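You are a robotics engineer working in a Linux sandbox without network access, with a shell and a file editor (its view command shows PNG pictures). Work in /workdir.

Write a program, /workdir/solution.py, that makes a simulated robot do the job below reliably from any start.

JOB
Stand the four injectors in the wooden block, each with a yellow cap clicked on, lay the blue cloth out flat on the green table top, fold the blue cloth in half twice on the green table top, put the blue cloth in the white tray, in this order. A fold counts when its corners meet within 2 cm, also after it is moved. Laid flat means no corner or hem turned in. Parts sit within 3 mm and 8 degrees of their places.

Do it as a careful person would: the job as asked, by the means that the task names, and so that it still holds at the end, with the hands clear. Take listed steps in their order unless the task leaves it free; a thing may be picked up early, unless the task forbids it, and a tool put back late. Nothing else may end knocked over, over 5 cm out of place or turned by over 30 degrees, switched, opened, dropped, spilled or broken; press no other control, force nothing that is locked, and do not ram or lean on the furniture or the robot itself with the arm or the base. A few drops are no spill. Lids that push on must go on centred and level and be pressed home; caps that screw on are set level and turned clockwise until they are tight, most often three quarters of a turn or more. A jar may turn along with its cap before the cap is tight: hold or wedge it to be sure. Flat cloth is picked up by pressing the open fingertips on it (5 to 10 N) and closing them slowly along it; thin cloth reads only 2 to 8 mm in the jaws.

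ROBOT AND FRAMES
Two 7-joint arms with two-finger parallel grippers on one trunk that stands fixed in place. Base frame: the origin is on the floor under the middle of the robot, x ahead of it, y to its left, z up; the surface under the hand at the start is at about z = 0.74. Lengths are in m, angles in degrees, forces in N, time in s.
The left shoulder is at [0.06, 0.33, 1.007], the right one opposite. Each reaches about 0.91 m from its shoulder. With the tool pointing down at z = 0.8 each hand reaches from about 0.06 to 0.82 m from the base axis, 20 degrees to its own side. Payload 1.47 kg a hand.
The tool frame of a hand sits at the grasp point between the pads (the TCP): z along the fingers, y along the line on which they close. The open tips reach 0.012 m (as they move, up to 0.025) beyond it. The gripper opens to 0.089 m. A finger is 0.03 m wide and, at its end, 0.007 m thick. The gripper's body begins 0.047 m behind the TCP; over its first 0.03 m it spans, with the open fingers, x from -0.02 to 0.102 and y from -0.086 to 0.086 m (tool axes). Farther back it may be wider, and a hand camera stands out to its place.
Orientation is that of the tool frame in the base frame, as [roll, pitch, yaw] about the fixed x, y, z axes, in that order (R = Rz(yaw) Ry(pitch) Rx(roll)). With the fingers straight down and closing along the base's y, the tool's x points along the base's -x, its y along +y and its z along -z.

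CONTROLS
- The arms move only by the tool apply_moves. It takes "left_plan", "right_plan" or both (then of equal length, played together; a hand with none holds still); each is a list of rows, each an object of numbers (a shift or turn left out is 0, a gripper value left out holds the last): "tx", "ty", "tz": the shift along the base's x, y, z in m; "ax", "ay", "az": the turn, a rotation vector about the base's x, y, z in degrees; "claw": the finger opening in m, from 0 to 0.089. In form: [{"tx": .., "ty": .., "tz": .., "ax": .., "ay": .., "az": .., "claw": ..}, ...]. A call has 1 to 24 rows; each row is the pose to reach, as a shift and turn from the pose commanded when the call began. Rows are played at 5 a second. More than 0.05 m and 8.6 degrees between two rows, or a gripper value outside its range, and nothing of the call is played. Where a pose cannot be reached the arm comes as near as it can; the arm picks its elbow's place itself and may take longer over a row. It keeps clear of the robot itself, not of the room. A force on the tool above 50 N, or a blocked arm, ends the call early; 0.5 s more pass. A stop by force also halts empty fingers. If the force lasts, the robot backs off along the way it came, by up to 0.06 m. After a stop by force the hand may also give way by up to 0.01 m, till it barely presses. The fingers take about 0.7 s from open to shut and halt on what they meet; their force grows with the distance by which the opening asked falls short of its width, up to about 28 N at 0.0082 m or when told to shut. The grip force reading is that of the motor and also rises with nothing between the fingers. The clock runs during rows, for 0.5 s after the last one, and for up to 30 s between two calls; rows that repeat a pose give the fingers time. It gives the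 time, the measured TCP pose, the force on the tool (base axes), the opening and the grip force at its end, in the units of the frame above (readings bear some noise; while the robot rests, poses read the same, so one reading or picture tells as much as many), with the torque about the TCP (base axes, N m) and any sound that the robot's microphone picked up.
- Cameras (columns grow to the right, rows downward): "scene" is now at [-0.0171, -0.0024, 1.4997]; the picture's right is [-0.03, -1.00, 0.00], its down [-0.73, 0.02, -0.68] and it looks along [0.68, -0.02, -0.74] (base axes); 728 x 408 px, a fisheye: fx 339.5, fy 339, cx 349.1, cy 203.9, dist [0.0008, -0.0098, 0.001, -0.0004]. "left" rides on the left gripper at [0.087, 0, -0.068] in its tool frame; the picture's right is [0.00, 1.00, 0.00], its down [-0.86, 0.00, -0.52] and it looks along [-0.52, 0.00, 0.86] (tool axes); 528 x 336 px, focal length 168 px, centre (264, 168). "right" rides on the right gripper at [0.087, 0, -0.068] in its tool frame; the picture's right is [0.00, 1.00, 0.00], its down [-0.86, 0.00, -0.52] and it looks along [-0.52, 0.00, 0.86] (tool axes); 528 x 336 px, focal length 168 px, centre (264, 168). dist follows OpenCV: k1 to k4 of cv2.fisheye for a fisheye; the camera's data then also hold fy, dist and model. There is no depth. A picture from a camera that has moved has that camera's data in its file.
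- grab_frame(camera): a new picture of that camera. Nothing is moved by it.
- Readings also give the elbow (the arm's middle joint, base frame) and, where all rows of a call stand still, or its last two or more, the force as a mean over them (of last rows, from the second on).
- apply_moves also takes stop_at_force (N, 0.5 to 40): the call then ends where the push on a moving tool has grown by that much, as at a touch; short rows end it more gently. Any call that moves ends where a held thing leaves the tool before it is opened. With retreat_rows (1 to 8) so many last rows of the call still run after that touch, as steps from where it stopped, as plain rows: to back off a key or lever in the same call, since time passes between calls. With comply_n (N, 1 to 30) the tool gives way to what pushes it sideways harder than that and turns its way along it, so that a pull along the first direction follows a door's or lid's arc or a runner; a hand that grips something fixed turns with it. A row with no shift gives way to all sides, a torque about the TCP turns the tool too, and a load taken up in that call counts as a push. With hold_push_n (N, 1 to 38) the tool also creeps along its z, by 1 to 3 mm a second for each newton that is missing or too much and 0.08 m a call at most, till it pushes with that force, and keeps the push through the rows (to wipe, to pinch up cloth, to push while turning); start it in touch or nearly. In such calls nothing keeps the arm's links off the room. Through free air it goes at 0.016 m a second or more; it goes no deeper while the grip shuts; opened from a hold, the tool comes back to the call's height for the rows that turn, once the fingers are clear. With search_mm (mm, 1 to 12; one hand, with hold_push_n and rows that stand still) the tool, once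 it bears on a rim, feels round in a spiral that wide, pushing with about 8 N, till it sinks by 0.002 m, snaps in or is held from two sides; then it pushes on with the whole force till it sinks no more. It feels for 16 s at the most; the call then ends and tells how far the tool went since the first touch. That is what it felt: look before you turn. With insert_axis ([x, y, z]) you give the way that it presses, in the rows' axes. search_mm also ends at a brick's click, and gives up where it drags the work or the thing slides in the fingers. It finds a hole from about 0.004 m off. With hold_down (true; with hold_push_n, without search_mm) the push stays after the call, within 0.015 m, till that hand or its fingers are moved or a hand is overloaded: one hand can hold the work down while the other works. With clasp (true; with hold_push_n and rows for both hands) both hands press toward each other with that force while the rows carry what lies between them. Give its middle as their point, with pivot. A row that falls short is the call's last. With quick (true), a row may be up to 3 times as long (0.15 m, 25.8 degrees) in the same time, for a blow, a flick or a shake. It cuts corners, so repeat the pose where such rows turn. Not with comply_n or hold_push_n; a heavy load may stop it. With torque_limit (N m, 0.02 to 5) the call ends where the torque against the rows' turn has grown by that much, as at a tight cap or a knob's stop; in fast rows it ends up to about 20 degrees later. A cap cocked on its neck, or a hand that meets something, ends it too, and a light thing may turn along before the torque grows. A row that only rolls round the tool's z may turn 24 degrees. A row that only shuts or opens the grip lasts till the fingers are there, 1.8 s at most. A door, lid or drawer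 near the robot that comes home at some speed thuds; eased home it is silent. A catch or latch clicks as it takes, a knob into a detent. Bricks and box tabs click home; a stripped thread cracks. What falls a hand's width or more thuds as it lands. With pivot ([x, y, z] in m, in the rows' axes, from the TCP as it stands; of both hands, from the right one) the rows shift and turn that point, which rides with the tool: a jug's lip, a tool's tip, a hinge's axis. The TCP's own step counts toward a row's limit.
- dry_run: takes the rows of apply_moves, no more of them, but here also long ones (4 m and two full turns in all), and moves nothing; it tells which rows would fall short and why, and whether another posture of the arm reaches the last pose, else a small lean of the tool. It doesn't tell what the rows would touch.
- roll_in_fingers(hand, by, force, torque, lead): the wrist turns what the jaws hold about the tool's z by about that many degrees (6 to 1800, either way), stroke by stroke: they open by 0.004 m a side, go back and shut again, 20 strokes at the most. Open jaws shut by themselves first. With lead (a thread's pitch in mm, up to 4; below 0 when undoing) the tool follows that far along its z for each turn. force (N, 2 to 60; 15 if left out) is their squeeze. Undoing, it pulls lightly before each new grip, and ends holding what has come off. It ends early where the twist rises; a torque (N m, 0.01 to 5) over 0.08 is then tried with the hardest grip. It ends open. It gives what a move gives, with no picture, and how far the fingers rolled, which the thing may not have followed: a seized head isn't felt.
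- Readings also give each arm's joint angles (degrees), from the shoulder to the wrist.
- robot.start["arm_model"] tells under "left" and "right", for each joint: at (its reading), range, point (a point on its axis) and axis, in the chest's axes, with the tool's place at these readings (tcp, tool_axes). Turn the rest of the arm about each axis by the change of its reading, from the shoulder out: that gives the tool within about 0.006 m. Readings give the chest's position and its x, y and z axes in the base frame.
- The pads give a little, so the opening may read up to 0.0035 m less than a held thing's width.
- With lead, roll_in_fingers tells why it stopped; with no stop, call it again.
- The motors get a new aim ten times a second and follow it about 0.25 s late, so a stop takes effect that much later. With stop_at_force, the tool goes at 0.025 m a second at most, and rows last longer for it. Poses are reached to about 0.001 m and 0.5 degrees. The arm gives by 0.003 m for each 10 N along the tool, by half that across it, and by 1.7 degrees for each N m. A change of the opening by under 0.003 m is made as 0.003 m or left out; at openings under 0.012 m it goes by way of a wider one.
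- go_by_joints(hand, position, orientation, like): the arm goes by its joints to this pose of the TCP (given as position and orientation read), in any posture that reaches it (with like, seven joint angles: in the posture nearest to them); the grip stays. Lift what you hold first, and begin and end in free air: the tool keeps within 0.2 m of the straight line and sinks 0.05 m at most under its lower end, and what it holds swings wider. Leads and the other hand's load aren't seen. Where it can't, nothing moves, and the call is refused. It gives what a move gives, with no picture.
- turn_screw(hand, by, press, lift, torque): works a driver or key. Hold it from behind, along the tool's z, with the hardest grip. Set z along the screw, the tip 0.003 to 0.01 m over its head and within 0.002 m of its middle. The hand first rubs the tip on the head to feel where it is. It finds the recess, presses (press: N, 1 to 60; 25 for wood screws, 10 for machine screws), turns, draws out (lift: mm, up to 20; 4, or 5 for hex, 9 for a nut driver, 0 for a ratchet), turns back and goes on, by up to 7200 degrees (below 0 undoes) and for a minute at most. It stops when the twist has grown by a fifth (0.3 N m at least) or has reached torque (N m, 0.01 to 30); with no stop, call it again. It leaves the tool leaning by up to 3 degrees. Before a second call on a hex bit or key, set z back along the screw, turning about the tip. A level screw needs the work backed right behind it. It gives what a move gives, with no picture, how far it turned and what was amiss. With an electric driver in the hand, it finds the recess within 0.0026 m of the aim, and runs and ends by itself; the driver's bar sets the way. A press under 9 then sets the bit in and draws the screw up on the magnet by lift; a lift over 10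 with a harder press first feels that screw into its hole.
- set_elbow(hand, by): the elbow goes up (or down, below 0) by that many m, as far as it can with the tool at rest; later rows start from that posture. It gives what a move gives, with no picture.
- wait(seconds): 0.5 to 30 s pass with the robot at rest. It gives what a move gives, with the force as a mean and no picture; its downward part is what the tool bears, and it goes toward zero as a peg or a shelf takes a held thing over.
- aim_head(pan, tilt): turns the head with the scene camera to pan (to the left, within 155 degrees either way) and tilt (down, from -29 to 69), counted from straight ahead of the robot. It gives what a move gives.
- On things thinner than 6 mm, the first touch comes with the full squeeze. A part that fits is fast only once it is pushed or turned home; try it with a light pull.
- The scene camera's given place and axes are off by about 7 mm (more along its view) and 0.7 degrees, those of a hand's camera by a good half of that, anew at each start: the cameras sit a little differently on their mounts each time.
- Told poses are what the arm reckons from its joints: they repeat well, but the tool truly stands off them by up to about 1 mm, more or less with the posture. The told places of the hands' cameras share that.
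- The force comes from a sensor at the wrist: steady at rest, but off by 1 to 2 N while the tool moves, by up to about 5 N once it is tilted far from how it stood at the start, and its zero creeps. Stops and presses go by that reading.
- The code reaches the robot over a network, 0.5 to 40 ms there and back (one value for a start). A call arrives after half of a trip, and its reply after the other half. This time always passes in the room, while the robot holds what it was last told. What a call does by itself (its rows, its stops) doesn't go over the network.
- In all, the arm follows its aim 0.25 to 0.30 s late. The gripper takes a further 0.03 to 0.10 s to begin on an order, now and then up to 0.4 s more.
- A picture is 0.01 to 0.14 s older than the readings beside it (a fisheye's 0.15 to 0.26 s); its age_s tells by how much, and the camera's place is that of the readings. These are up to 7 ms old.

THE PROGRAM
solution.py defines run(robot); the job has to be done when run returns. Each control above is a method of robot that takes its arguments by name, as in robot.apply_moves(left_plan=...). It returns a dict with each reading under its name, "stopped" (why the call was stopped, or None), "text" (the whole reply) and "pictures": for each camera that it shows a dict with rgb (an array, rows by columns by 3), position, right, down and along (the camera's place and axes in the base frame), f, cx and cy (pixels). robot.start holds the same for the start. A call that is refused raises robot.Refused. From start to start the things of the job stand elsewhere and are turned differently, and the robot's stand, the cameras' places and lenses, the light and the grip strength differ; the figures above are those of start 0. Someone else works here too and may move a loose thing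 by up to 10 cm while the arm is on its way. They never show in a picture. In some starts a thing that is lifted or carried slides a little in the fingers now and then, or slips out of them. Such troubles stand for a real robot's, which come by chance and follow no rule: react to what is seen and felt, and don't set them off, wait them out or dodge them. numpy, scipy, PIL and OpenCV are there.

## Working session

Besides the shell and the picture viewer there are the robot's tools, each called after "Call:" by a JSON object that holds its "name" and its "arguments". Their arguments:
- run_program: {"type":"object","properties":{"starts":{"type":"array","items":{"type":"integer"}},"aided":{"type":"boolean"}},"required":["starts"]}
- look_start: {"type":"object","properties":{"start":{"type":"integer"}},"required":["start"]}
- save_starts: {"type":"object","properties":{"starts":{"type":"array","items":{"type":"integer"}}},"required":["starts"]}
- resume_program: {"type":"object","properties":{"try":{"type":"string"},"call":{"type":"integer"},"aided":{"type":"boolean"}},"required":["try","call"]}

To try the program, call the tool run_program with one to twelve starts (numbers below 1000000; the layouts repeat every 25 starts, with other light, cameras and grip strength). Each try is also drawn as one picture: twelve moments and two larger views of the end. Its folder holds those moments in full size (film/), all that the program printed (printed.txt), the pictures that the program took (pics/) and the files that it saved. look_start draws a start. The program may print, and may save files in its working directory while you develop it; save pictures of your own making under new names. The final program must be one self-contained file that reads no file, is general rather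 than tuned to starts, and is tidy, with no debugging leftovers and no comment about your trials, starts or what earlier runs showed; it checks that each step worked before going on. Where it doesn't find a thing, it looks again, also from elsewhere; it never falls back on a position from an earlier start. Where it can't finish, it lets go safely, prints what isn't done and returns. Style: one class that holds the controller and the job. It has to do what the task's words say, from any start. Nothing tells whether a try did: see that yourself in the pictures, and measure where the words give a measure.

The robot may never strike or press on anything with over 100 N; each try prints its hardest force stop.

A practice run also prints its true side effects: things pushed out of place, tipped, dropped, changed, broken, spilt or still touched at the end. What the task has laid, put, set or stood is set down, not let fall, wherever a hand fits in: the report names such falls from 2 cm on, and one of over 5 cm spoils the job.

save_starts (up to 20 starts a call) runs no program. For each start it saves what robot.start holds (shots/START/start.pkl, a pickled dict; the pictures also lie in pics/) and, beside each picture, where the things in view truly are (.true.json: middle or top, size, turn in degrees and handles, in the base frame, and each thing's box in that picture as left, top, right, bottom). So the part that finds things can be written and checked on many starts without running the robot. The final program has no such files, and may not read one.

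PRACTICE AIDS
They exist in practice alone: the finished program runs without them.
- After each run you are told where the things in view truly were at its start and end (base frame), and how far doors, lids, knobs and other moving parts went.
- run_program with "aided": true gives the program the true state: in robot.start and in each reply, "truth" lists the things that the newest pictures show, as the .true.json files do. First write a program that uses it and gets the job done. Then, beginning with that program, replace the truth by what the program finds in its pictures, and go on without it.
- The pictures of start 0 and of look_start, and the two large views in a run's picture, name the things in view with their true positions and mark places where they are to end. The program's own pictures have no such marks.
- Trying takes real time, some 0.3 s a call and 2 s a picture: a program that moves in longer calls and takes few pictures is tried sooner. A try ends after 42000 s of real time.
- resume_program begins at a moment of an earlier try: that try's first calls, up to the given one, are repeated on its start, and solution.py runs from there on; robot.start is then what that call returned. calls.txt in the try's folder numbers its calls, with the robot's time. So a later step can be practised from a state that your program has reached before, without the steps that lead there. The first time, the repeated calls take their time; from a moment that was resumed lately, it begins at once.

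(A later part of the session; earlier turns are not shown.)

```bash
cd /workdir && cat dev/04_finding.py
```

```text
# ---------------------------------------------------------------------- finding things

def ramp(value, low, high):
    return np.clip((value - low) / (high - low), 0, 1)


def enclosed(mask):
    return (ndimage.binary_fill_holes(mask) & ~mask).astype(np.float32)


def read_colours(view):
    """Give a view a map for each colour that tells things apart."""
    red, blue = tints(cv2.GaussianBlur(view.rgb, (0, 0), 0.6))
    view.light = view.rgb.mean(axis=-1)
    grey = np.exp(-(red ** 2 + blue ** 2) / 0.15 ** 2)
    yellow = ramp(-blue - red, 0.25, 0.45) * ramp(-blue, 0.3, 0.42) * ramp(red, -0.16, -0.06) * ramp(view.light, 10, 20)
    view.maps = {"injector": ramp(grey, 0.15, 0.6) * (1 - ramp(-red - blue, 0.09, 0.2) * ramp(-red, -0.02, 0.04)),
                 "cap": np.maximum(cv2.morphologyEx(yellow, cv2.MORPH_CLOSE, np.ones((3, 3))), enclosed(yellow > 0.5)),
                 "steel": ramp(grey, 0.15, 0.6) * ramp(view.light, 55, 85),
                 "wood": np.exp(-((red - 0.3) ** 2 + (blue + 0.37) ** 2) / 0.17 ** 2) * ramp(view.light, 35, 60),
                 "blue": ramp(blue, 0.08, 0.2) * ramp(-red, 0.05, 0.15),
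                 "cloth": ramp(blue, -0.05, 0.3) * ramp(-red, 0.03, 0.12),
                 "gaudy": np.maximum(yellow, ramp(red, 0.6, 0.9)),
                 "green": is_green(view.rgb).astype(np.float32)}
    return view


def evidence(views, colour, places):
    """How much of a colour the views show at these places, and how many of them see each."""
    total = count = 0.0
    for view in views:
        pixels = project(view, places)
        seen = sample(view.free, pixels)
        total, count = total + seen * sample(view.maps[colour], pixels), count + seen
    return total / np.maximum(count, 0.5), count


def box_pattern(name, places):
    """Weights for the colour at places on the level of a box's top, in the box's axes."""
    half = np.array(SIZES[name][:2]) / 2
    beyond = (np.abs(places[..., :2]) - half).max(axis=-1)
    parts = [((beyond < 0) & (beyond > (-0.012 if name == "basket" else -1)), 1.0), ((beyond > 0) & (beyond < 0.012), -0.6)]
    if name in ("block", "rack"):
        hole = np.hypot(places[..., :1], places[..., 1:2] - HOLES).min(axis=-1) < HOLE_RADIUS
        parts = [(parts[0][0] & ~hole, 1.0), parts[1], (hole, -0.6 if name == "block" else -0.1)]
    return sum(mask * weight / mask.sum() for mask, weight in parts).astype(np.float32)


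def fit_edges(views, name, box):
    """The box moved till the outline of its top lies on edges of the pictures, and how clear these edges are."""
    run = np.linspace(-0.85, 0.85, 24)
    sides = [(normal, np.roll(normal, 1)) for normal in np.array([(1, 0), (-1, 0), (0, 1), (0, -1)], float)]
    points = [at((normal + part * along) * box.half[:2], 0) for normal, along in sides for part in run]
    normals = [at(normal, 0) for normal, _ in sides for _ in run]
    if name in ("block", "rack"):
        for hole, angle in product(HOLES, range(0, 360, 30)):
            points.append([0, hole, 0] + heading(angle) * HOLE_RADIUS)
            normals.append(heading(angle))
    points, normals = np.array(points), np.array(normals)

    def moved(change):
        return make_box(box.top + at(change, 0) * 0.001, box.yaw + change[2] * 0.5, 2 * box.half)

    def dullness(change, reach):
        trial = moved(change)
        pairs = trial.top + np.stack([points + normals * reach, points - normals * reach]) @ trial.turn.T
        total = count = 0.0
        for view in views:
            pixels = project(view, pairs)
            (outer, inner), seen = sample(view.rgb, pixels), sample(view.free, pixels).min(axis=0)
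            contrast = np.linalg.norm(outer - inner, axis=1) / (np.linalg.norm(outer + inner, axis=1) + 40)
            total, count = total + seen @ np.sqrt(contrast), count + seen.sum()
        return -total / max(count, len(points) / 2)

    change = np.zeros(3)
    for reach, stride in ((0.003, 2.5), (0.001, 0.8)):
        simplex = change + np.vstack([np.zeros(3), np.eye(3) * stride])
        fit = minimize(dullness, change, args=(reach,), method="Nelder-Mead",
                       options={"initial_simplex": simplex, "xatol": 0.05, "fatol": 1e-3})
        change = fit.x
    return moved(change), -fit.fun + np.mean([dullness(change + off, 0.001) for off in ([5, 5, 0], [-5, -5, 0])])


def find_box(views, name, middle, reach, turns=range(-90, 90, 4)):
    """The box of this name whose top lies on the level of the middle and within reach of it, with its scores."""
    colour = {"block": "wood", "rack": "steel", "tray": "steel", "basket": "blue"}[name]
    step = 0.002 if name in ("block", "rack") else 0.004
    radius = np.hypot(*SIZES[name][:2]) / 2 + 0.015
    grid, patch = level_grid(middle, np.add(reach, radius), step), level_grid(np.zeros(3), radius, step)
    shown, best = evidence(views, colour, grid)[0].astype(np.float32), (-np.inf, None)
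    for yaw in turns:
        score = cv2.matchTemplate(shown, box_pattern(name, patch @ spin(UP * np.radians(yaw))), cv2.TM_CCORR)
        if score.max() > best[0]:
            row, column = np.add(np.unravel_index(np.argmax(score), score.shape), len(patch) // 2)
            best = (float(score.max()), make_box(grid[row, column], yaw, SIZES[name]))
    box, clearness = fit_edges(views, name, best[1])
    box.match, box.clearness = best[0], clearness
    return box


def table_edges(views, middle):
    """The lines (normal and offset) that bound the green top in front and on the right."""
    grid = level_grid(middle, (0.55, 0.9), 0.004)
    green = ndimage.binary_opening(evidence(views, "green", grid)[0] > 0.45, iterations=2)
    labels, count = ndimage.label(green)
    if count == 0:
        raise Trouble("the green table top is not in view")
    largest = green & (np.bincount(labels[green])[labels] > 150)
    corners = cv2.boxPoints(cv2.minAreaRect(grid[largest][:, :2].astype(np.float32))).astype(float)
    normals = np.array([unit(a + b - 2 * corners.mean(axis=0)) for a, b in zip(corners, np.roll(corners, 1, axis=0))])
    return np.column_stack([normals, (normals * corners).sum(axis=1)])[normals.sum(axis=1) < 0]


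def inside_by(edges, places):
    """How far places lie inside the table's edges."""
    return (edges[:, 2] - np.asarray(places)[..., :2] @ edges[:, :2].T).min(axis=-1)


def prepare(view, scene):
    """Work out for each pixel how far it can see, and whether an injector would stand out there."""
    directions = rays(view, np.dstack(np.indices(view.free.shape)[::-1]))
    view.directions = directions / np.linalg.norm(directions, axis=-1, keepdims=True)
    depths = {name: entry_depth(make_box(box.top + UP * 0.001, box.yaw, 2 * box.half + 0.003), view.place, view.directions)
              for name, box in scene.boxes.items() if name != "board"}
    rack = scene.boxes["rack"]
    solid = [entry_depth(box, view.place, view.directions) for box in (scene.boxes["board"], *rack_parts(rack))]
    view.depth = np.minimum.reduce([depths["block"], depths["basket"], *solid]).clip(0, 9).astype(np.float32)
    ground = view.place + directions * (scene.table - view.place[2]) / np.minimum(directions[..., 2:], -1e-3)
    plain = np.isinf(depths["rack"]) & np.isinf(depths["tray"]) & (inside_by(scene.edges, ground) > 0.008)
    view.telling = {"injector": view.free & plain, "cap": view.free.copy()}


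def window(view, thing, margin):
    """The rows and columns of the pixels that pass near a thing, and how far outside it they pass."""
    pixels = project(view, skin_of(thing))
    spare = margin * view.f / max((thing.place - view.place) @ view.axes[:, 2], 0.05) + 1
    low = np.clip(pixels.min(axis=0) - spare, 0, view.free.shape[::-1]).astype(int)
    high = np.clip(pixels.max(axis=0) + spare + 1, 0, view.free.shape[::-1]).astype(int)
    rows, columns = np.mgrid[low[1]:high[1], low[0]:high[0]].reshape(2, -1)
    outside = outline_distance(thing, view.place, view.directions[rows, columns])
    return rows[outside < margin], columns[outside < margin], outside[outside < margin]


def claim(views, thing):
    """Take the pixels of a known thing out of the search for others."""
    for view in views:
        rows, columns, _ = window(view, thing, 0.002)
        for kind, telling in view.telling.items():
            telling[rows, columns] &= (view.maps[kind][rows, columns] > 0.5) & (kind != thing.kind)


def fit_outline(views, thing, vary, count, doubt=lambda trial: ()):
    """The thing, changed by vary, whose outline agrees best with its colour in the views and leaves the least doubt."""
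    patches = []
    for view in views:
        rows, columns, _ = window(view, thing, 0.007)
        distance = np.linalg.norm(thing.place - view.place)
        use = view.telling[thing.kind][rows, columns] & (view.depth[rows, columns] > distance - 0.008)
        if use.sum() > 10:
            patches.append((view.place, view.directions[rows[use], columns[use]], 0.45 * distance / view.f,
                            view.maps[thing.kind][rows[use], columns[use]]))
    if not patches:
        return make_thing(thing.kind, thing.place, thing.axis)
    shown = np.concatenate([patch[3] for patch in patches])

    def drawn(change):
        trial = vary(thing, change)
        return np.concatenate([0.5 - 0.5 * np.tanh(outline_distance(trial, origin, directions) / (2 * blur))
                               for origin, directions, blur, _ in patches])

    fit = least_squares(lambda change: np.r_[drawn(change - 10) - shown, 0.05 * (change - 10), doubt(vary(thing, change - 10))],
                        np.full(count, 10.0), diff_step=0.02, ftol=1e-3, xtol=1e-3, max_nfev=15)
    model = drawn(fit.x - 10)
    fitted = vary(thing, fit.x - 10)
    fitted.misfit = ((model - shown) ** 2).sum() / max(model.sum(), 1.0)
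    fitted.seen = model.sum() > 60
    fitted.sound = fitted.seen and model @ shown > 0.75 * (model @ model) and fitted.misfit < 0.42
    return fitted


def freely(thing, change):
    frame = frame_of(thing.axis)
    return make_thing(thing.kind, thing.place + change[:3] * 0.001, thing.axis + frame[:, :2] @ change[3:] * 0.03)


def on_its_level(thing, change):
    return make_thing(thing.kind, thing.place + at(change, 0) * 0.001, spin(UP * change[2] * 0.1) @ thing.axis)


def best_guess(views, scene, origin, direction):
    """The injector on a ray that agrees best with the views."""
    axes = np.array([heading(turn) * np.cos(rise) + UP * np.sin(rise) for rise in np.radians([-30, -15, -3, 8, 22, 37, 52, 66, 79, 90])
                     for turn in np.linspace(0, 360, max(int(40 * np.cos(rise)), 1), endpoint=False)])
    spots = origin + np.outer((scene.table + np.arange(0.012, 0.125, 0.006) - origin[2]) / direction[2], direction)
    places = spots[:, None, None] - np.arange(-0.02, 0.031, 0.008)[:, None, None] * axes
    axes = np.broadcast_to(axes, places.shape).reshape(-1, 3)
    places = places.reshape(-1, 3)
    height = places[:, 2] - depth_below("injector", axes[:, 2]) - scene.table
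    perched = (axes[:, 2] > 0.85) & (box_distance(scene.boxes["block"], places - 0.04 * axes) < 0.003)
    keep = (height > -0.005) & ((height < 0.018) | perched)
    places, axes = places[keep], axes[keep]
    marks = np.array([(along, 0, 1) for along in (-41, -33, 33, 41)] + [(along, side, 1) for along in (-24, -12, 0, 12, 24) for side in (-6, 6)]
                     + [(along, side, -0.5) for along in (-36, -18, 0, 18, 36) for side in (-17, 17)] + [(-53, 0, -1), (53, 0, -1)])
    total = np.zeros(len(places))
    for view in views:
        sight = places - view.place
        distance = np.linalg.norm(sight, axis=1, keepdims=True)
        across = np.cross(axes, sight / distance)
        sine = np.linalg.norm(across, axis=1, keepdims=True) + 1e-6
        pixels = project(view, places[:, None] + 0.001 * (marks[:, :1] * axes[:, None] + marks[:, 1:2] * (across / sine)[:, None]))
        told = sample(view.telling["injector"], pixels) * (sample(view.depth, pixels) > distance - 0.012)
        grey, steel = sample(view.maps["injector"], pixels), sample(view.maps["steel"], pixels)
        told[:, -2:] *= sine > 0.4
        total += (told * np.where(marks[:, 2] > 0, 2 * grey - 1, marks[:, 2] * grey)).sum(axis=1)
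        total += ((told * (2 * steel - grey))[:, 4:14] @ np.sign(marks[4:14, 0])) * 0.3 * sine[:, 0]
    best = np.argmax(total)
    return make_thing("injector", places[best], axes[best])


def supports(scene, place):
    """The levels on which a thing at this place may rest."""
    board = scene.boxes["board"]
    beyond = (np.abs((place - board.top) @ board.turn) - board.half)[:2].max()
    return [level for level, fits in ((scene.table, beyond > -0.004), (board.top[2], beyond < 0.004)) if fits]


def sheen(views, injector):
    """How much brighter an injector's steel body looks than its dark nut; below 0 it is fitted end for end."""
    points, total, count = injector.place + np.outer([0.007, 0.014, 0.021, -0.009, -0.016, -0.023], injector.axis), 0.0, 0.05
    for view in views:
        pixels = project(view, points)
        seen = sample(view.free, pixels) * (sample(view.depth, pixels) > np.linalg.norm(points - view.place, axis=1) - 0.005)
        total, count = total + seen * np.log((sample(cv2.blur(view.light, (5, 5)), pixels) + 10) / 120), count + seen
    return total[:3].sum() / count[:3].sum() - total[3:].sum() / count[3:].sum()


def contacts(scene, injector):
    """How far an injector's nozzle and its body are from touching the table or a box; below 0 they are sunk in."""
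    along, radius = np.array([(-41.5, 3.5), (-35, 3.5), *product(range(-26, -2, 5), [9.5]), *product(range(2, 27, 4), [12])]).T / 1000
    points = injector.place + np.outer(along, injector.axis)
    solid = [box for name, box in scene.boxes.items() if name != "rack"] + rack_parts(scene.boxes["rack"])
    gaps = np.min([points[:, 2] - scene.table] + [box_distance(box, points) for box in solid], axis=0) - radius
    return np.array([gaps[:2].min(), gaps[2:].min()])


def fit_leaning(views, scene, guess):
    """The injector near a guess that stands on its nozzle and leans on a box."""
    def doubt(trial):
        gaps = contacts(scene, trial)
        return 4000 * np.minimum(gaps, 0.004 * np.tanh(gaps / 0.004))

    top, axes = guess.place + 0.035 * guess.axis, [guess.axis] + [unit(guess.axis + 0.3 * heading(turn)) for turn in range(0, 360, 90)]
    fits = [fit_outline(views, make_thing("injector", top - 0.035 * axis, axis), freely, 5, doubt) for axis in axes]
    found = min((fit_outline(views, fit, freely, 5, doubt) for fit in fits), key=lambda fit: fit.misfit + 0.005 * np.abs(doubt(fit)).sum())
    found.sound = found.sound or guess.sound and found.misfit < 0.42
    return found


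def fit_lying(views, scene, guess):
    """The injector near a guess that lies flat on the table or the board."""
    eye = min((view.place for view in views), key=lambda place: np.linalg.norm(place - guess.place))
    starts = [eye + (guess.place - eye) * (level + 0.0124 - eye[2]) / (guess.place[2] - eye[2]) for level in supports(scene, guess.place)]
    return min((fit_outline(views, make_thing("injector", start, guess.axis * [1, 1, 0]), on_its_level, 3) for start in starts),
               key=lambda fit: fit.misfit)


def fit_injector(views, scene, guess):
    """The injector near a guess, either way round, held to what it lies or leans on."""
    rough = fit_outline(views, guess, freely, 5)
    fits = [fit_outline(views, make_thing("injector", rough.place, axis), freely, 5) for axis in (rough.axis, -rough.axis) if axis[2] > -0.8]
    found = min(fits, key=lambda fit: fit.misfit - 0.1 * sheen(views, fit))
    gaps = found.place[2] - depth_below("injector", found.axis[2]) - np.array(supports(scene, found.place))
    propped = min(box_distance(box, skin_of(found)).min() for box in scene.boxes.values()) < 0.01
    unreal = gaps.max() < -0.005 or gaps.min() > 0.005 and not propped
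    resting = [fit_lying(views, scene, found)] if unreal or abs(found.axis[2]) < 0.17 else []
    resting += [fit_leaning(views, scene, found)] if propped and found.axis[2] > 0.45 and gaps.min() < 0.02 else []
    best = min(resting, key=lambda fit: fit.misfit, default=found)
    if unreal or best.misfit < 1.25 * found.misfit + (0.1 if best.axis[2] > 0.45 else 0.03):
        found = best
    shine = evidence(views, "steel", found.place + np.outer([0.004, 0.012, 0.02, 0.028], found.axis))[0].max()
    found.sound = found.sound and shine > 0.3 and inside_by(scene.edges, found.place) > 0
    return found


def fit_cap(views, spots):
    """The cap near one of these spots, standing, upside down or on its side."""
    fits = [fit_outline(views, make_thing("cap", at(spot, level + depth_below("cap", axis[2])), axis), on_its_level, 3)
            for spot, level in spots for axis in (UP, heading(0), heading(60), heading(120))]
    cap = min(fits, key=lambda fit: fit.misfit)
    frame = frame_of(cap.axis)[:, :2].T
    ring = np.array([heading(angle)[:2] for angle in range(0, 360, 45)]) @ frame
    shade = {}
    for end in (1, -1):
        face, votes = cap.place + end * 0.007 * cap.axis, [(0.0, 0.02)]
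        for view in views:
            sight = view.place - face
            facing, (bore, rim) = end * unit(sight) @ cap.axis, project(view, face + np.stack([ring * 0.003, ring * 0.0072]))
            if facing > 0.25 and sample(view.free, bore).min() > 0.9 and sample(view.depth, bore).min() > np.linalg.norm(sight):
                darker = 1 - sample(view.light, bore).mean() / max(np.median(sample(view.light, rim)), 1.0)
                votes.append((darker - 0.15, facing ** 2 * (0.15 / np.linalg.norm(sight)) ** 2))
        shade[end] = np.dot(*np.transpose(votes))
    cap.sure = abs(shade[1] - shade[-1])
    if shade[1] > shade[-1]:
        cap.axis = -cap.axis
    return cap


def find_loose(views, scene, kind, wanted):
    """Things of a kind that lie or stand about, found by explaining the thickest patches of their colour."""
    found, spent = [], [np.zeros(view.free.shape, np.uint8) for view in views]
    for _ in range(wanted + 8):
        seeds = []
        for view, used in zip(views, spent):
            reach = (scene.table + 0.015 - view.place[2]) / np.minimum(view.directions[..., 2], -1e-3)
            ground = view.place + view.directions * reach[..., None]
            open_ground = (np.abs(ground[..., :2] - scene.area[0]) < scene.area[1]).all(axis=-1) & (view.depth > reach - 0.06)
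            patch = (cv2.blur(view.maps[kind], (3, 3)) > 0.5) & view.telling[kind] & open_ground & (used == 0)
            thickness = cv2.distanceTransform(patch.astype(np.uint8), cv2.DIST_L2, 3) * reach.clip(0, 0.4) / view.f
            seeds.append((thickness.max(), np.unravel_index(np.argmax(thickness), thickness.shape)))
        index = int(np.argmax([seed[0] for seed in seeds]))
        view, (thickness, (row, column)) = views[index], seeds[index]
        if len(found) == wanted or thickness < (0.005 if kind == "injector" else 0.003):
            break
        cv2.circle(spent[index], (int(column), int(row)), 12, 1, -1)
        if kind == "injector":
            thing = fit_injector(views, scene, best_guess(views, scene, view.place, view.directions[row, column]))
        else:
            spots = [(on_level(view, [column, row], level + 0.008), level) for level in (scene.table, scene.boxes["board"].top[2])]
            spots = [(spot, level) for spot, level in spots if level in supports(scene, spot)] or spots
            thing = fit_cap(views, spots)
        if DEBUG > 1: print('   try', kind, thing.place, thing.axis, 'mis %.2f' % thing.misfit, thing.sound, index, row, column)
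        if thing.sound and (np.abs(thing.place[:2] - scene.area[0]) < scene.area[1]).all():
            found.append(thing)
            claim(views, thing)
    return found


def clutter(views, hole):
    """How uneven the top looks round a hole in the views that see it best: an injector in it always hides some."""
    ring = np.array([heading(angle) * radius for angle in range(0, 360, 15) for radius in (0.0125, 0.015)])
    spreads = []
    for view in views:
        pixels = project(view, hole + ring)
        if sample(view.free, pixels).min() > 0.9 and unit(view.place - hole)[2] < 0.99:
            colours = np.log(sample(view.rgb, pixels) + 10)
            spreads.append(np.quantile(np.linalg.norm(colours - np.median(colours, axis=0), axis=1), 0.85))
    return float(np.mean(sorted(spreads)[:2])) if spreads else np.inf
```

```bash
cd /workdir && cat dev/05_planning.py dev/10_motion.py
```

```text
# ---------------------------------------------------------------------- room for the hand

def lattice(xs, ys, zs):
    return np.array(list(product(xs, ys, zs)), float)


@lru_cache(maxsize=None)
def gripper_points(opening):
    """Points on the fingers, body, camera and wrist of a hand, in tool axes."""
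    profile = [(0, 7, 15), (4, 7, 15), (8, 7, 15), (13, 12, 15), (21, 12, 15), (29, 12, 15), (38, 13, 15),
               (45, 17, 14), (52, 26, 10), (58, 35, 9), (65, 45, 9), (80, 38, 9)]
    fingers = [(part * wide, side * (opening / 2 + out), tip_reach(opening) - back)
               for back, thick, wide in np.array(profile) / 1000 for side in (1, -1) for out in (0, thick)
               for part in (-1, -0.5, 0, 0.5, 1)]
    ring = np.array([heading(angle) for angle in range(0, 360, 18)])
    square = ring / np.abs(ring).max(axis=1, keepdims=True)
    return np.vstack([fingers, lattice(np.linspace(-0.024, 0.026, 5), np.linspace(-0.051, 0.051, 9), [-0.047]),
                      *[square * [wide, 0.052, 0] - UP * back for wide, back in ((0.029, 0.065), (0.032, 0.085), (0.037, 0.12))],
                      *[ring * wide - UP * back for wide, back in ((0.05, 0.16), (0.05, 0.21), (0.065, 0.26), (0.065, 0.31))],
                      lattice([-0.06, -0.045], [-0.02, 0, 0.02], [-0.072, -0.093, -0.115]),
                      lattice([0.068, 0.083, 0.098], np.linspace(-0.022, 0.022, 4), [-0.058, -0.09]),
                      lattice([0.112], [-0.022, 0, 0.022], [-0.08])])


def obstacles(scene, *left_out):
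    """What a hand must keep clear of: each with its distance function and its bounds."""
    boxes = {name: box for name, box in scene.boxes.items() if not any(box is other for other in left_out)}
    solid = [box for name, box in boxes.items() if name not in ("rack", "board", "tray")] + scene.heaps
    solid += tray_walls(boxes["tray"]) if "tray" in boxes else []
    solid += rack_parts(boxes["rack"]) if "rack" in boxes else []
    if "board" in boxes:
        solid.append(make_box(boxes["board"].top - UP * 0.001, boxes["board"].yaw, SIZES["board"]))
    if "basket" in boxes:
        basket = boxes["basket"]
        solid += [make_box(basket.top + UP * high, basket.yaw, 2 * basket.half + [-2 * inset, -2 * inset, high])
                  for high, inset in ((0.045, 0.035), (0.11, 0.08))]
    things = [thing for thing in scene.things if not any(thing is other for other in left_out)]
    parts = [(box_distance, box, np.abs(box.turn) @ box.half) for box in solid]
    parts += [(thing_distance, thing, np.abs(thing.axis) * PROFILES[thing.kind].max() + 0.012) for thing in things]
    return Record(floor=scene.table - 0.001, parts=parts,
                  ceiling=max((shape.place[2] + bounds[2] for _, shape, bounds in parts), default=scene.table))


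def clearance(room, points):
    """The least distance of each set of points from all obstacles, up to 0.02 m."""
    flat = points.reshape(-1, 3)
    least = np.minimum(flat[:, 2] - room.floor, 0.02)
    low_down = np.flatnonzero(flat[:, 2] < room.ceiling + 0.02)
    x, y, z = np.ascontiguousarray(flat[low_down].T)
    for distance, shape, bounds in room.parts:
        near = low_down[(z < shape.place[2] + bounds[2] + 0.02) & (np.abs(x - shape.place[0]) < bounds[0] + 0.02)
                        & (np.abs(y - shape.place[1]) < bounds[1] + 0.02)]
        if len(near):
            least[near] = np.minimum(least[near], distance(shape, flat[near]))
    return least.reshape(points.shape[:-1]).min(axis=-1)


def placed(points, poses):
    return np.array([place + points @ axes.T for place, axes in poses])


def hold_attitudes():
    """Tool axes in a thing's frame, by turn about its axis: closing across it at each lean, then along it both ways."""
    across = [spin(np.radians([0, lean, 0])) @ DOWN for lean in range(-180, 180, 10)]
    along = [spin(np.radians([0, 94, 0])) @ spin(UP * np.radians(quarter)) for quarter in (90, -90)]
    return np.array([[spin(UP * np.radians(turn)) @ axes for axes in across + along] for turn in range(0, 360, 15)])


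def holds(kind):
    """Ways to have a thing between the pads: across or endwise, where along it, how far aside, how deep, how wide."""
    asides = (0, 0.005, -0.005, 0.01, -0.01)
    if kind == "cap":
        spots = [(endwise, 0.0, aside, 0.014 if endwise else 0.017, 0.3 * endwise + abs(aside) * 25) for endwise in (0, 1) for aside in asides]
        spots += [(0, 0.0, side * aside, 0.017, cost) for side in (1, -1) for aside, cost in ((0.012, 1.2), (0.0135, 2.0))]
        ways = product(spots, ((0.004, 0), (0.002, 0.1), (0.0005, 0.3)), ((0.012, 0), (0.006, 0.3)))
    else:
        across = [(0, along, 0, wide, cost) for along, wide, cost in
                  ((0.019, 0.025, 0), (0.012, 0.025, 0.05), (0.026, 0.025, 0.4), (0, 0.025, 0.3), (-0.02, 0.019, 0.5),
                   (0.033, 0.025, 1.5), (-0.029, 0.019, 1.5), (0.038, 0.025, 2.5), (-0.036, 0.019, 2.5))]
        ways = [*product(across, ((0.009, 0), (0.006, 0.15), (0.003, 0.5)), ((0.014, 0), (0.007, 0.3))),
                *product([(1, 0.0075, aside, 0.075, 0.9 + abs(aside) * 40) for aside in asides], [(-0.001, 0)], [(0.012, 0)])]
    return [Record(endwise=endwise, along=along, local=np.array([aside, 0, tip_reach(wide) - depth]), width=wide,
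                   opening=round(wide + spare, 4), cost=one + two + three)
            for (endwise, along, aside, wide, one), (depth, two), (spare, three) in ways]


def hold_pose(thing, axes, hold):
    return thing.place + thing.axis * hold.along - axes @ hold.local, axes


def hold_costs(room, thing, axes, ways, least, shifts):
    """What each way of holding costs for want of room, with the hand there, on its way out and at further shifts."""
    endwise, slanted = abs(axes[:, 1] @ thing.axis) > 0.5, abs(axes[:, 2] @ thing.axis) > 0.3
    free = np.array([hold.endwise == endwise and not (slanted and hold.along < -0.01) for hold in ways]) * 0.02
    turned = {opening: gripper_points(opening) @ axes.T for opening in {hold.opening for hold in ways}}
    bodies = np.array([hold_pose(thing, axes, hold)[0] + turned[hold.opening] for hold in ways])
    backs = [UP * rise - axes[:, 2] * back for back, rise in ((0, 0), (0.008, 0), (0.02, 0), (0.04, 0), (0.04, 0.015), (0.04, 0.03))]
    for shift in (*backs, *shifts):
        open_ways = free > least
        if open_ways.any():
            free[open_ways] = np.minimum(free[open_ways], clearance(room, bodies[open_ways] + shift))
    return np.where(free > least, 1 - np.minimum(free / 0.005, 1), np.inf)


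def exit_shifts(slide):
    """The shifts along a slide and the rise that follows it."""
    return np.vstack([np.outer((0.35, 0.7, 1), slide), slide + np.outer(np.arange(0.01, 0.055, 0.01), UP)])


def exits(scene, thing, least):
    """The slides, shortest first, after which a thing can rise without catching under the rack; where room is tight, the best there is."""
    if thing.kind == "injector" and thing.axis[2] > 0.95:
        return [UP * 0.05]
    rack, room, skin = scene.boxes["rack"], obstacles(scene, *scene.things), skin_of(thing)
    away = rack.turn[:, 0] * np.sign((thing.place - rack.top) @ rack.turn[:, 0])
    along = [thing.axis * np.sign(thing.axis @ away + 1e-9)] if thing.kind == "injector" else []
    slides = [UP * 0.02] + [way * length + UP * rise for length in (0.02, 0.035, 0.05, 0.07) for way in (away, *along) for rise in (0.006, 0.0016)]
    gaps = [clearance(room, skin + exit_shifts(slide)[:, None]).min() for slide in slides]
    needed = min(clearance(room, skin) - 0.001, -0.001, max(gaps) if least < ROOMY else 0)
    return [slide for slide, gap in zip(slides, gaps) if gap >= needed]


def attitude_costs(axes, azimuth):
    """A first guess at how awkward tool axes are: tilted, rolled or twisted far from the arm's direction."""
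    tilt = np.degrees(np.arccos(np.clip(-axes[..., 2, 2], -1, 1)))
    ahead = axes[..., 0] + np.cross(axes[..., 1], -UP)
    twist = np.abs(wrap(np.degrees(np.arctan2(ahead[..., 1], ahead[..., 0])) - azimuth))
    cost = 0.5 * (tilt / 45) ** 2 + 1.5 * np.abs(axes[..., 2, 1]) + twist / 900 + np.maximum(twist - 115, 0) / 60
    return np.where((tilt < 63) & (twist < 165), cost, np.inf)


class Job:
    """The controller of the two arms, and the job that they do."""

    def __init__(self, robot):
        self.robot = robot
        self.state = robot.start
        self.models = {hand: Record(**{key: np.array(value, float) for key, value in robot.start["arm_model"][hand].items()})
                       for hand in HANDS}
        self.chest = np.array(robot.start["chest position"], float)
        self.mounts = {hand: np.zeros(6) for hand in HANDS}
        self.gains = {hand: np.ones(3, np.float32) for hand in HANDS}
        self.scene = Record(table=0.74, boxes={}, things=[], heaps=[], edges=None, area=None)
        self.heard = ""
        self.least_room = ROOMY
        self.failed = []
        self.doubted = []
        self.tipped = []
        self.slid = {}
        self.clicked = set()
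        self.spot = None
        self.taken = None
        self.facing = {}
        self.steps_done = 0

    # ------------------------------------------------------------------ readings

    def call(self, name, **arguments):
        reply = getattr(self.robot, name)(**arguments)
        if "left_position" in reply:
            self.state = reply
        self.heard += "".join(line for line in reply["text"].splitlines() if line.startswith("heard"))
        return reply

    def position(self, hand):
        return np.array(self.state[hand + "_position"], float)

    def axes(self, hand):
        return Rotation.from_euler("xyz", self.state[hand + "_orientation"], degrees=True).as_matrix()

    def joints(self, hand):
        return np.array(self.state[hand + "_joint angles"], float)

    def width(self, hand):
        return self.state[hand + "_gripper_width"]

    def force(self, hand):
        return np.array(self.state[hand + "_force"], float)

    # ------------------------------------------------------------------ postures

    def azimuth(self, hand, place):
        """The direction from the hand's shoulder to a place."""
        return bearing(np.asarray(place) - self.chest - self.models[hand].point[0])

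    def posture(self, hand, place, axes, near=None):
        """The joint angles of the plain elbow-up posture for a pose, or None; near is a posture to go on from."""
        if near is None:
            swing = self.azimuth(hand, place - 0.2 * axes[:, 2])
            twist = wrap(bearing(axes[:, 0] + np.cross(axes[:, 1], -UP)) - swing)
            joints = np.array([-SIDE[hand] * swing, 0.0, 0.0, 110.0, 0.0, 70.0, SIDE[hand] * twist])
        else:
            joints = np.array(near, float)
        moving = [0, 1, 3, 4, 5, 6]
        for _ in range(30):
            reached, turned, jacobian, _ = arm_chain(self.models[hand], joints)
            miss = np.r_[place - self.chest - reached, cv2.Rodrigues(axes @ turned.T)[0][:, 0]]
            if np.abs(miss).max() < 0.001:
                if near is None:
                    joints[6] = wrap(joints[6])
                return joints
            part = jacobian[:, moving]
            change = np.degrees(np.linalg.solve(part.T @ part + 1e-4 * np.eye(6), part.T @ miss))
            joints[moving] += change * min(1.0, 20.0 / np.abs(change).max())
        return None

    def path_strain(self, hand, poses):
        """The worst strain of the arm along a path of poses."""
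        joints, worst = None, 0.0
        for place, axes in self.between(poses, 0.06, 20.0):
            joints = self.posture(hand, place, axes, joints)
            if joints is not None and place is poses[0][0] and apart(place, self.position(hand)) < 0.002:
                joints[6] = self.joints(hand)[6] + wrap(joints[6] - self.joints(hand)[6])
            worst = max(worst, strain(joints))
            if worst > 2:
                break
        return worst

    def leaning(self, hand, place, axes, beyond=0.0, elbow=58):
        """The pose with the TCP, or a point beyond it, at a place, leaning out or in only as much as the reach demands."""
        across = heading(self.azimuth(hand, place) - 90)
        for lean in range(0, 76, 4) if apart(place, self.chest + self.models[hand].point[0]) > 0.4 else range(0, -62, -4):
            turned = spin(across * np.radians(lean)) @ axes
            if within_reach(self.posture(hand, place - beyond * turned[:, 2], turned), elbow):
                break
        return place - beyond * turned[:, 2], turned

    # ------------------------------------------------------------------ moving

    @staticmethod
    def steps(start, end, step, turn):
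        angle = Rotation.from_matrix(end[1] @ start[1].T).magnitude()
        return max(int(np.ceil(max(np.linalg.norm(end[0] - start[0]) / step, np.degrees(angle) / turn) - 1e-6)), 1)

    @staticmethod
    def leg(start, end, count):
        vector = Rotation.from_matrix(end[1] @ start[1].T).as_rotvec()
        return [(start[0] + (end[0] - start[0]) * part, spin(vector * part) @ start[1])
                for part in np.arange(1, count + 1) / count]

    def between(self, poses, step, turn):
        """The poses along a path, no farther apart than a step and a turn."""
        return poses[:1] + [pose for start, end in zip(poses, poses[1:])
                            for pose in self.leg(start, end, self.steps(start, end, step, turn))]

    def pose(self, hand):
        return self.position(hand), self.axes(hand)

    def follow(self, paths, step=0.04, claws=None, **options):
        """Lead the hands together through their waypoints, each a pose or a place; tell whether they got there."""
        while True:
            ends, tracks = {hand: self.pose(hand) for hand in paths}, {hand: [] for hand in paths}
            for points in zip(*paths.values()):
                starts = ends
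                ends = {hand: (np.asarray(point[0], float), point[1]) if isinstance(point, tuple)
                        else (np.asarray(point, float), starts[hand][1]) for hand, point in zip(paths, points)}
                count = max(self.steps(starts[hand], ends[hand], step, 7.5) for hand in paths)
                for hand in paths:
                    tracks[hand] += self.leg(starts[hand], ends[hand], count)
            plans = {}
            for hand, track in tracks.items():
                place, axes = self.pose(hand)
                rows = [dict(zip(("tx", "ty", "tz", "ax", "ay", "az"), map(float, np.r_[
                    goal - place, Rotation.from_matrix(turned @ axes.T).as_rotvec(degrees=True)]))) for goal, turned in track[:22]]
                if claws and hand in claws:
                    rows = [dict(row, claw=float(claws[hand])) for row in rows]
                plans[hand + "_plan"] = rows + rows[-1:] * (2 if len(track) <= 22 else 0)
            if self.call("apply_moves", **plans, **options)["stopped"]:
                return False
            missed = max(np.linalg.norm(self.position(hand) - track[:22][-1][0]) for hand, track in tracks.items())
            paths = {hand: track[22:] for hand, track in tracks.items()}
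            if missed > 0.04 or not any(paths.values()):
                return missed < 0.005

    def move(self, hand, place, axes=None, claw=None, **options):
        goal = (place, self.axes(hand) if axes is None else axes)
        return self.follow({hand: [goal]}, claws=None if claw is None else {hand: claw}, **options)

    def shift(self, hand, by, **options):
        return self.move(hand, self.position(hand) + by, **options)

    def grip(self, hands, opening):
        hands = [hands] if isinstance(hands, str) else hands
        self.call("apply_moves", **{hand + "_plan": [{"claw": float(opening)}] for hand in hands})

    def swing(self, hand, place, axes):
        """Go by the joints, through free air, to a pose in the plain posture; tell whether the arm could."""
        joints = self.posture(hand, np.asarray(place, float), axes)
        try:
            if joints is not None:
                self.call("go_by_joints", hand=hand, position=[float(v) for v in place], like=[float(v) for v in joints],
                          orientation=[float(v) for v in Rotation.from_matrix(axes).as_euler("xyz", degrees=True)])
        except self.robot.Refused:
            if DEBUG: print('  swing refused')
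            return False
        return joints is not None

    def raise_elbow(self, hand):
        """The elbow sags outward as the arm works, which costs reach; put it back on top."""
        if abs(np.prod(np.sin(np.radians(self.joints(hand)[1:3])))) > 0.35:
            self.call("set_elbow", hand=hand, by=0.3)

    def wound_up(self, hand):
        """Whether the shoulder and the upper arm have turned far against each other, as they do little by little."""
        return abs(self.joints(hand)[0] + SIDE[hand] * self.azimuth(hand, self.position(hand))) > 90

    def route(self, room, body, poses, low):
        """A path raised to pass over all that lies below it: on one level, or low, with the lie of the land."""
        steps = self.between(poses, 0.012, 7.0)
        places, heights = np.array([place for place, _ in steps]), np.zeros(len(steps))
        ends = places[[0, -1], 2]
        points = placed(body, [(at(place, 0), axes) for place, axes in steps])
        for level in np.arange(ends.min() + 0.25, ends.min() - 0.001, -0.01):
            unknown = heights == 0
            if unknown.any():
                heights[unknown] = np.where(clearance(room, points[unknown] + UP * level) < 0.012, level + 0.01, 0)
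        heights = ndimage.maximum_filter1d(np.maximum(heights, ends.min()), 3)
        if not low:
            return [(at(place, max(place[2], heights.max())), axes) for place, axes in poses]
        heights[[0, -1]] = np.maximum(heights[[0, -1]], ends)
        order = np.arange(len(steps))
        heights = (heights - 0.012 * np.abs(order[:, None] - order)).max(axis=1)
        return [(at(place, height), axes) for (place, axes), height in zip(steps, heights)]

    def travel(self, hand, goal, opening=None, held=None):
        """Take a hand to a pose by a way that is clear and easy on the arm; what it holds goes low and slowly."""
        start, room = self.pose(hand), obstacles(self.scene, *([held.thing] if held else []))
        widths = np.linspace(self.width(hand), self.width(hand) if opening is None else opening, 3)
        body = np.vstack([gripper_points(width) for width in set(widths.round(3))] + ([held.skin] if held else []))
        middle, options = (start[0] + goal[0]) / 2, []
        for twist in (None, 0, 60, -60, 110, -110):
            midway = [] if twist is None else [self.leaning(hand, middle, attitude(self.azimuth(hand, middle) + twist))]
            way = self.route(room, body, [start, *midway, goal], held)
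            options.append((self.path_strain(hand, [start, *way, goal]), way))
            if options[-1][0] < 1.05:
                break
        worst, way = min(options, key=lambda option: option[0])
        tight = clearance(room, placed(body, [start, goal])) < 0.012
        if tight[0]:
            self.move(hand, *way[0], step=0.015, stop_at_force=4.5 if held else 15)
            if held and self.state["stopped"]:
                if DEBUG: print('  caught', self.state["stopped"], self.force(hand))
                self.move(hand, *start, step=0.015)
                return False
        self.raise_elbow(hand)
        high = max(goal[0][2], self.scene.table + 0.24)
        awkward = worst > 0.2 + max(1.4, *(strain(self.posture(hand, *end)) for end in (start, goal)))
        if awkward or self.wound_up(hand) and not held:
            self.move(hand, *self.leaning(hand, at(start[0], max(start[0][2], high)), start[1]))
            if self.swing(hand, *self.leaning(hand, at(goal[0], high), goal[1])):
                way = way[-1:]
            elif awkward:
                return False
        way = way if held else [pose for pose in way for _ in range(2)]
        arrived = self.follow({hand: way + ([] if tight[1] else [goal])}, step=0.018 if held else 0.04,
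                              claws=None if opening is None else {hand: opening})
        self.raise_elbow(hand)
        return self.move(hand, *goal, step=0.015, stop_at_force=8) if arrived and tight[1] else arrived
```

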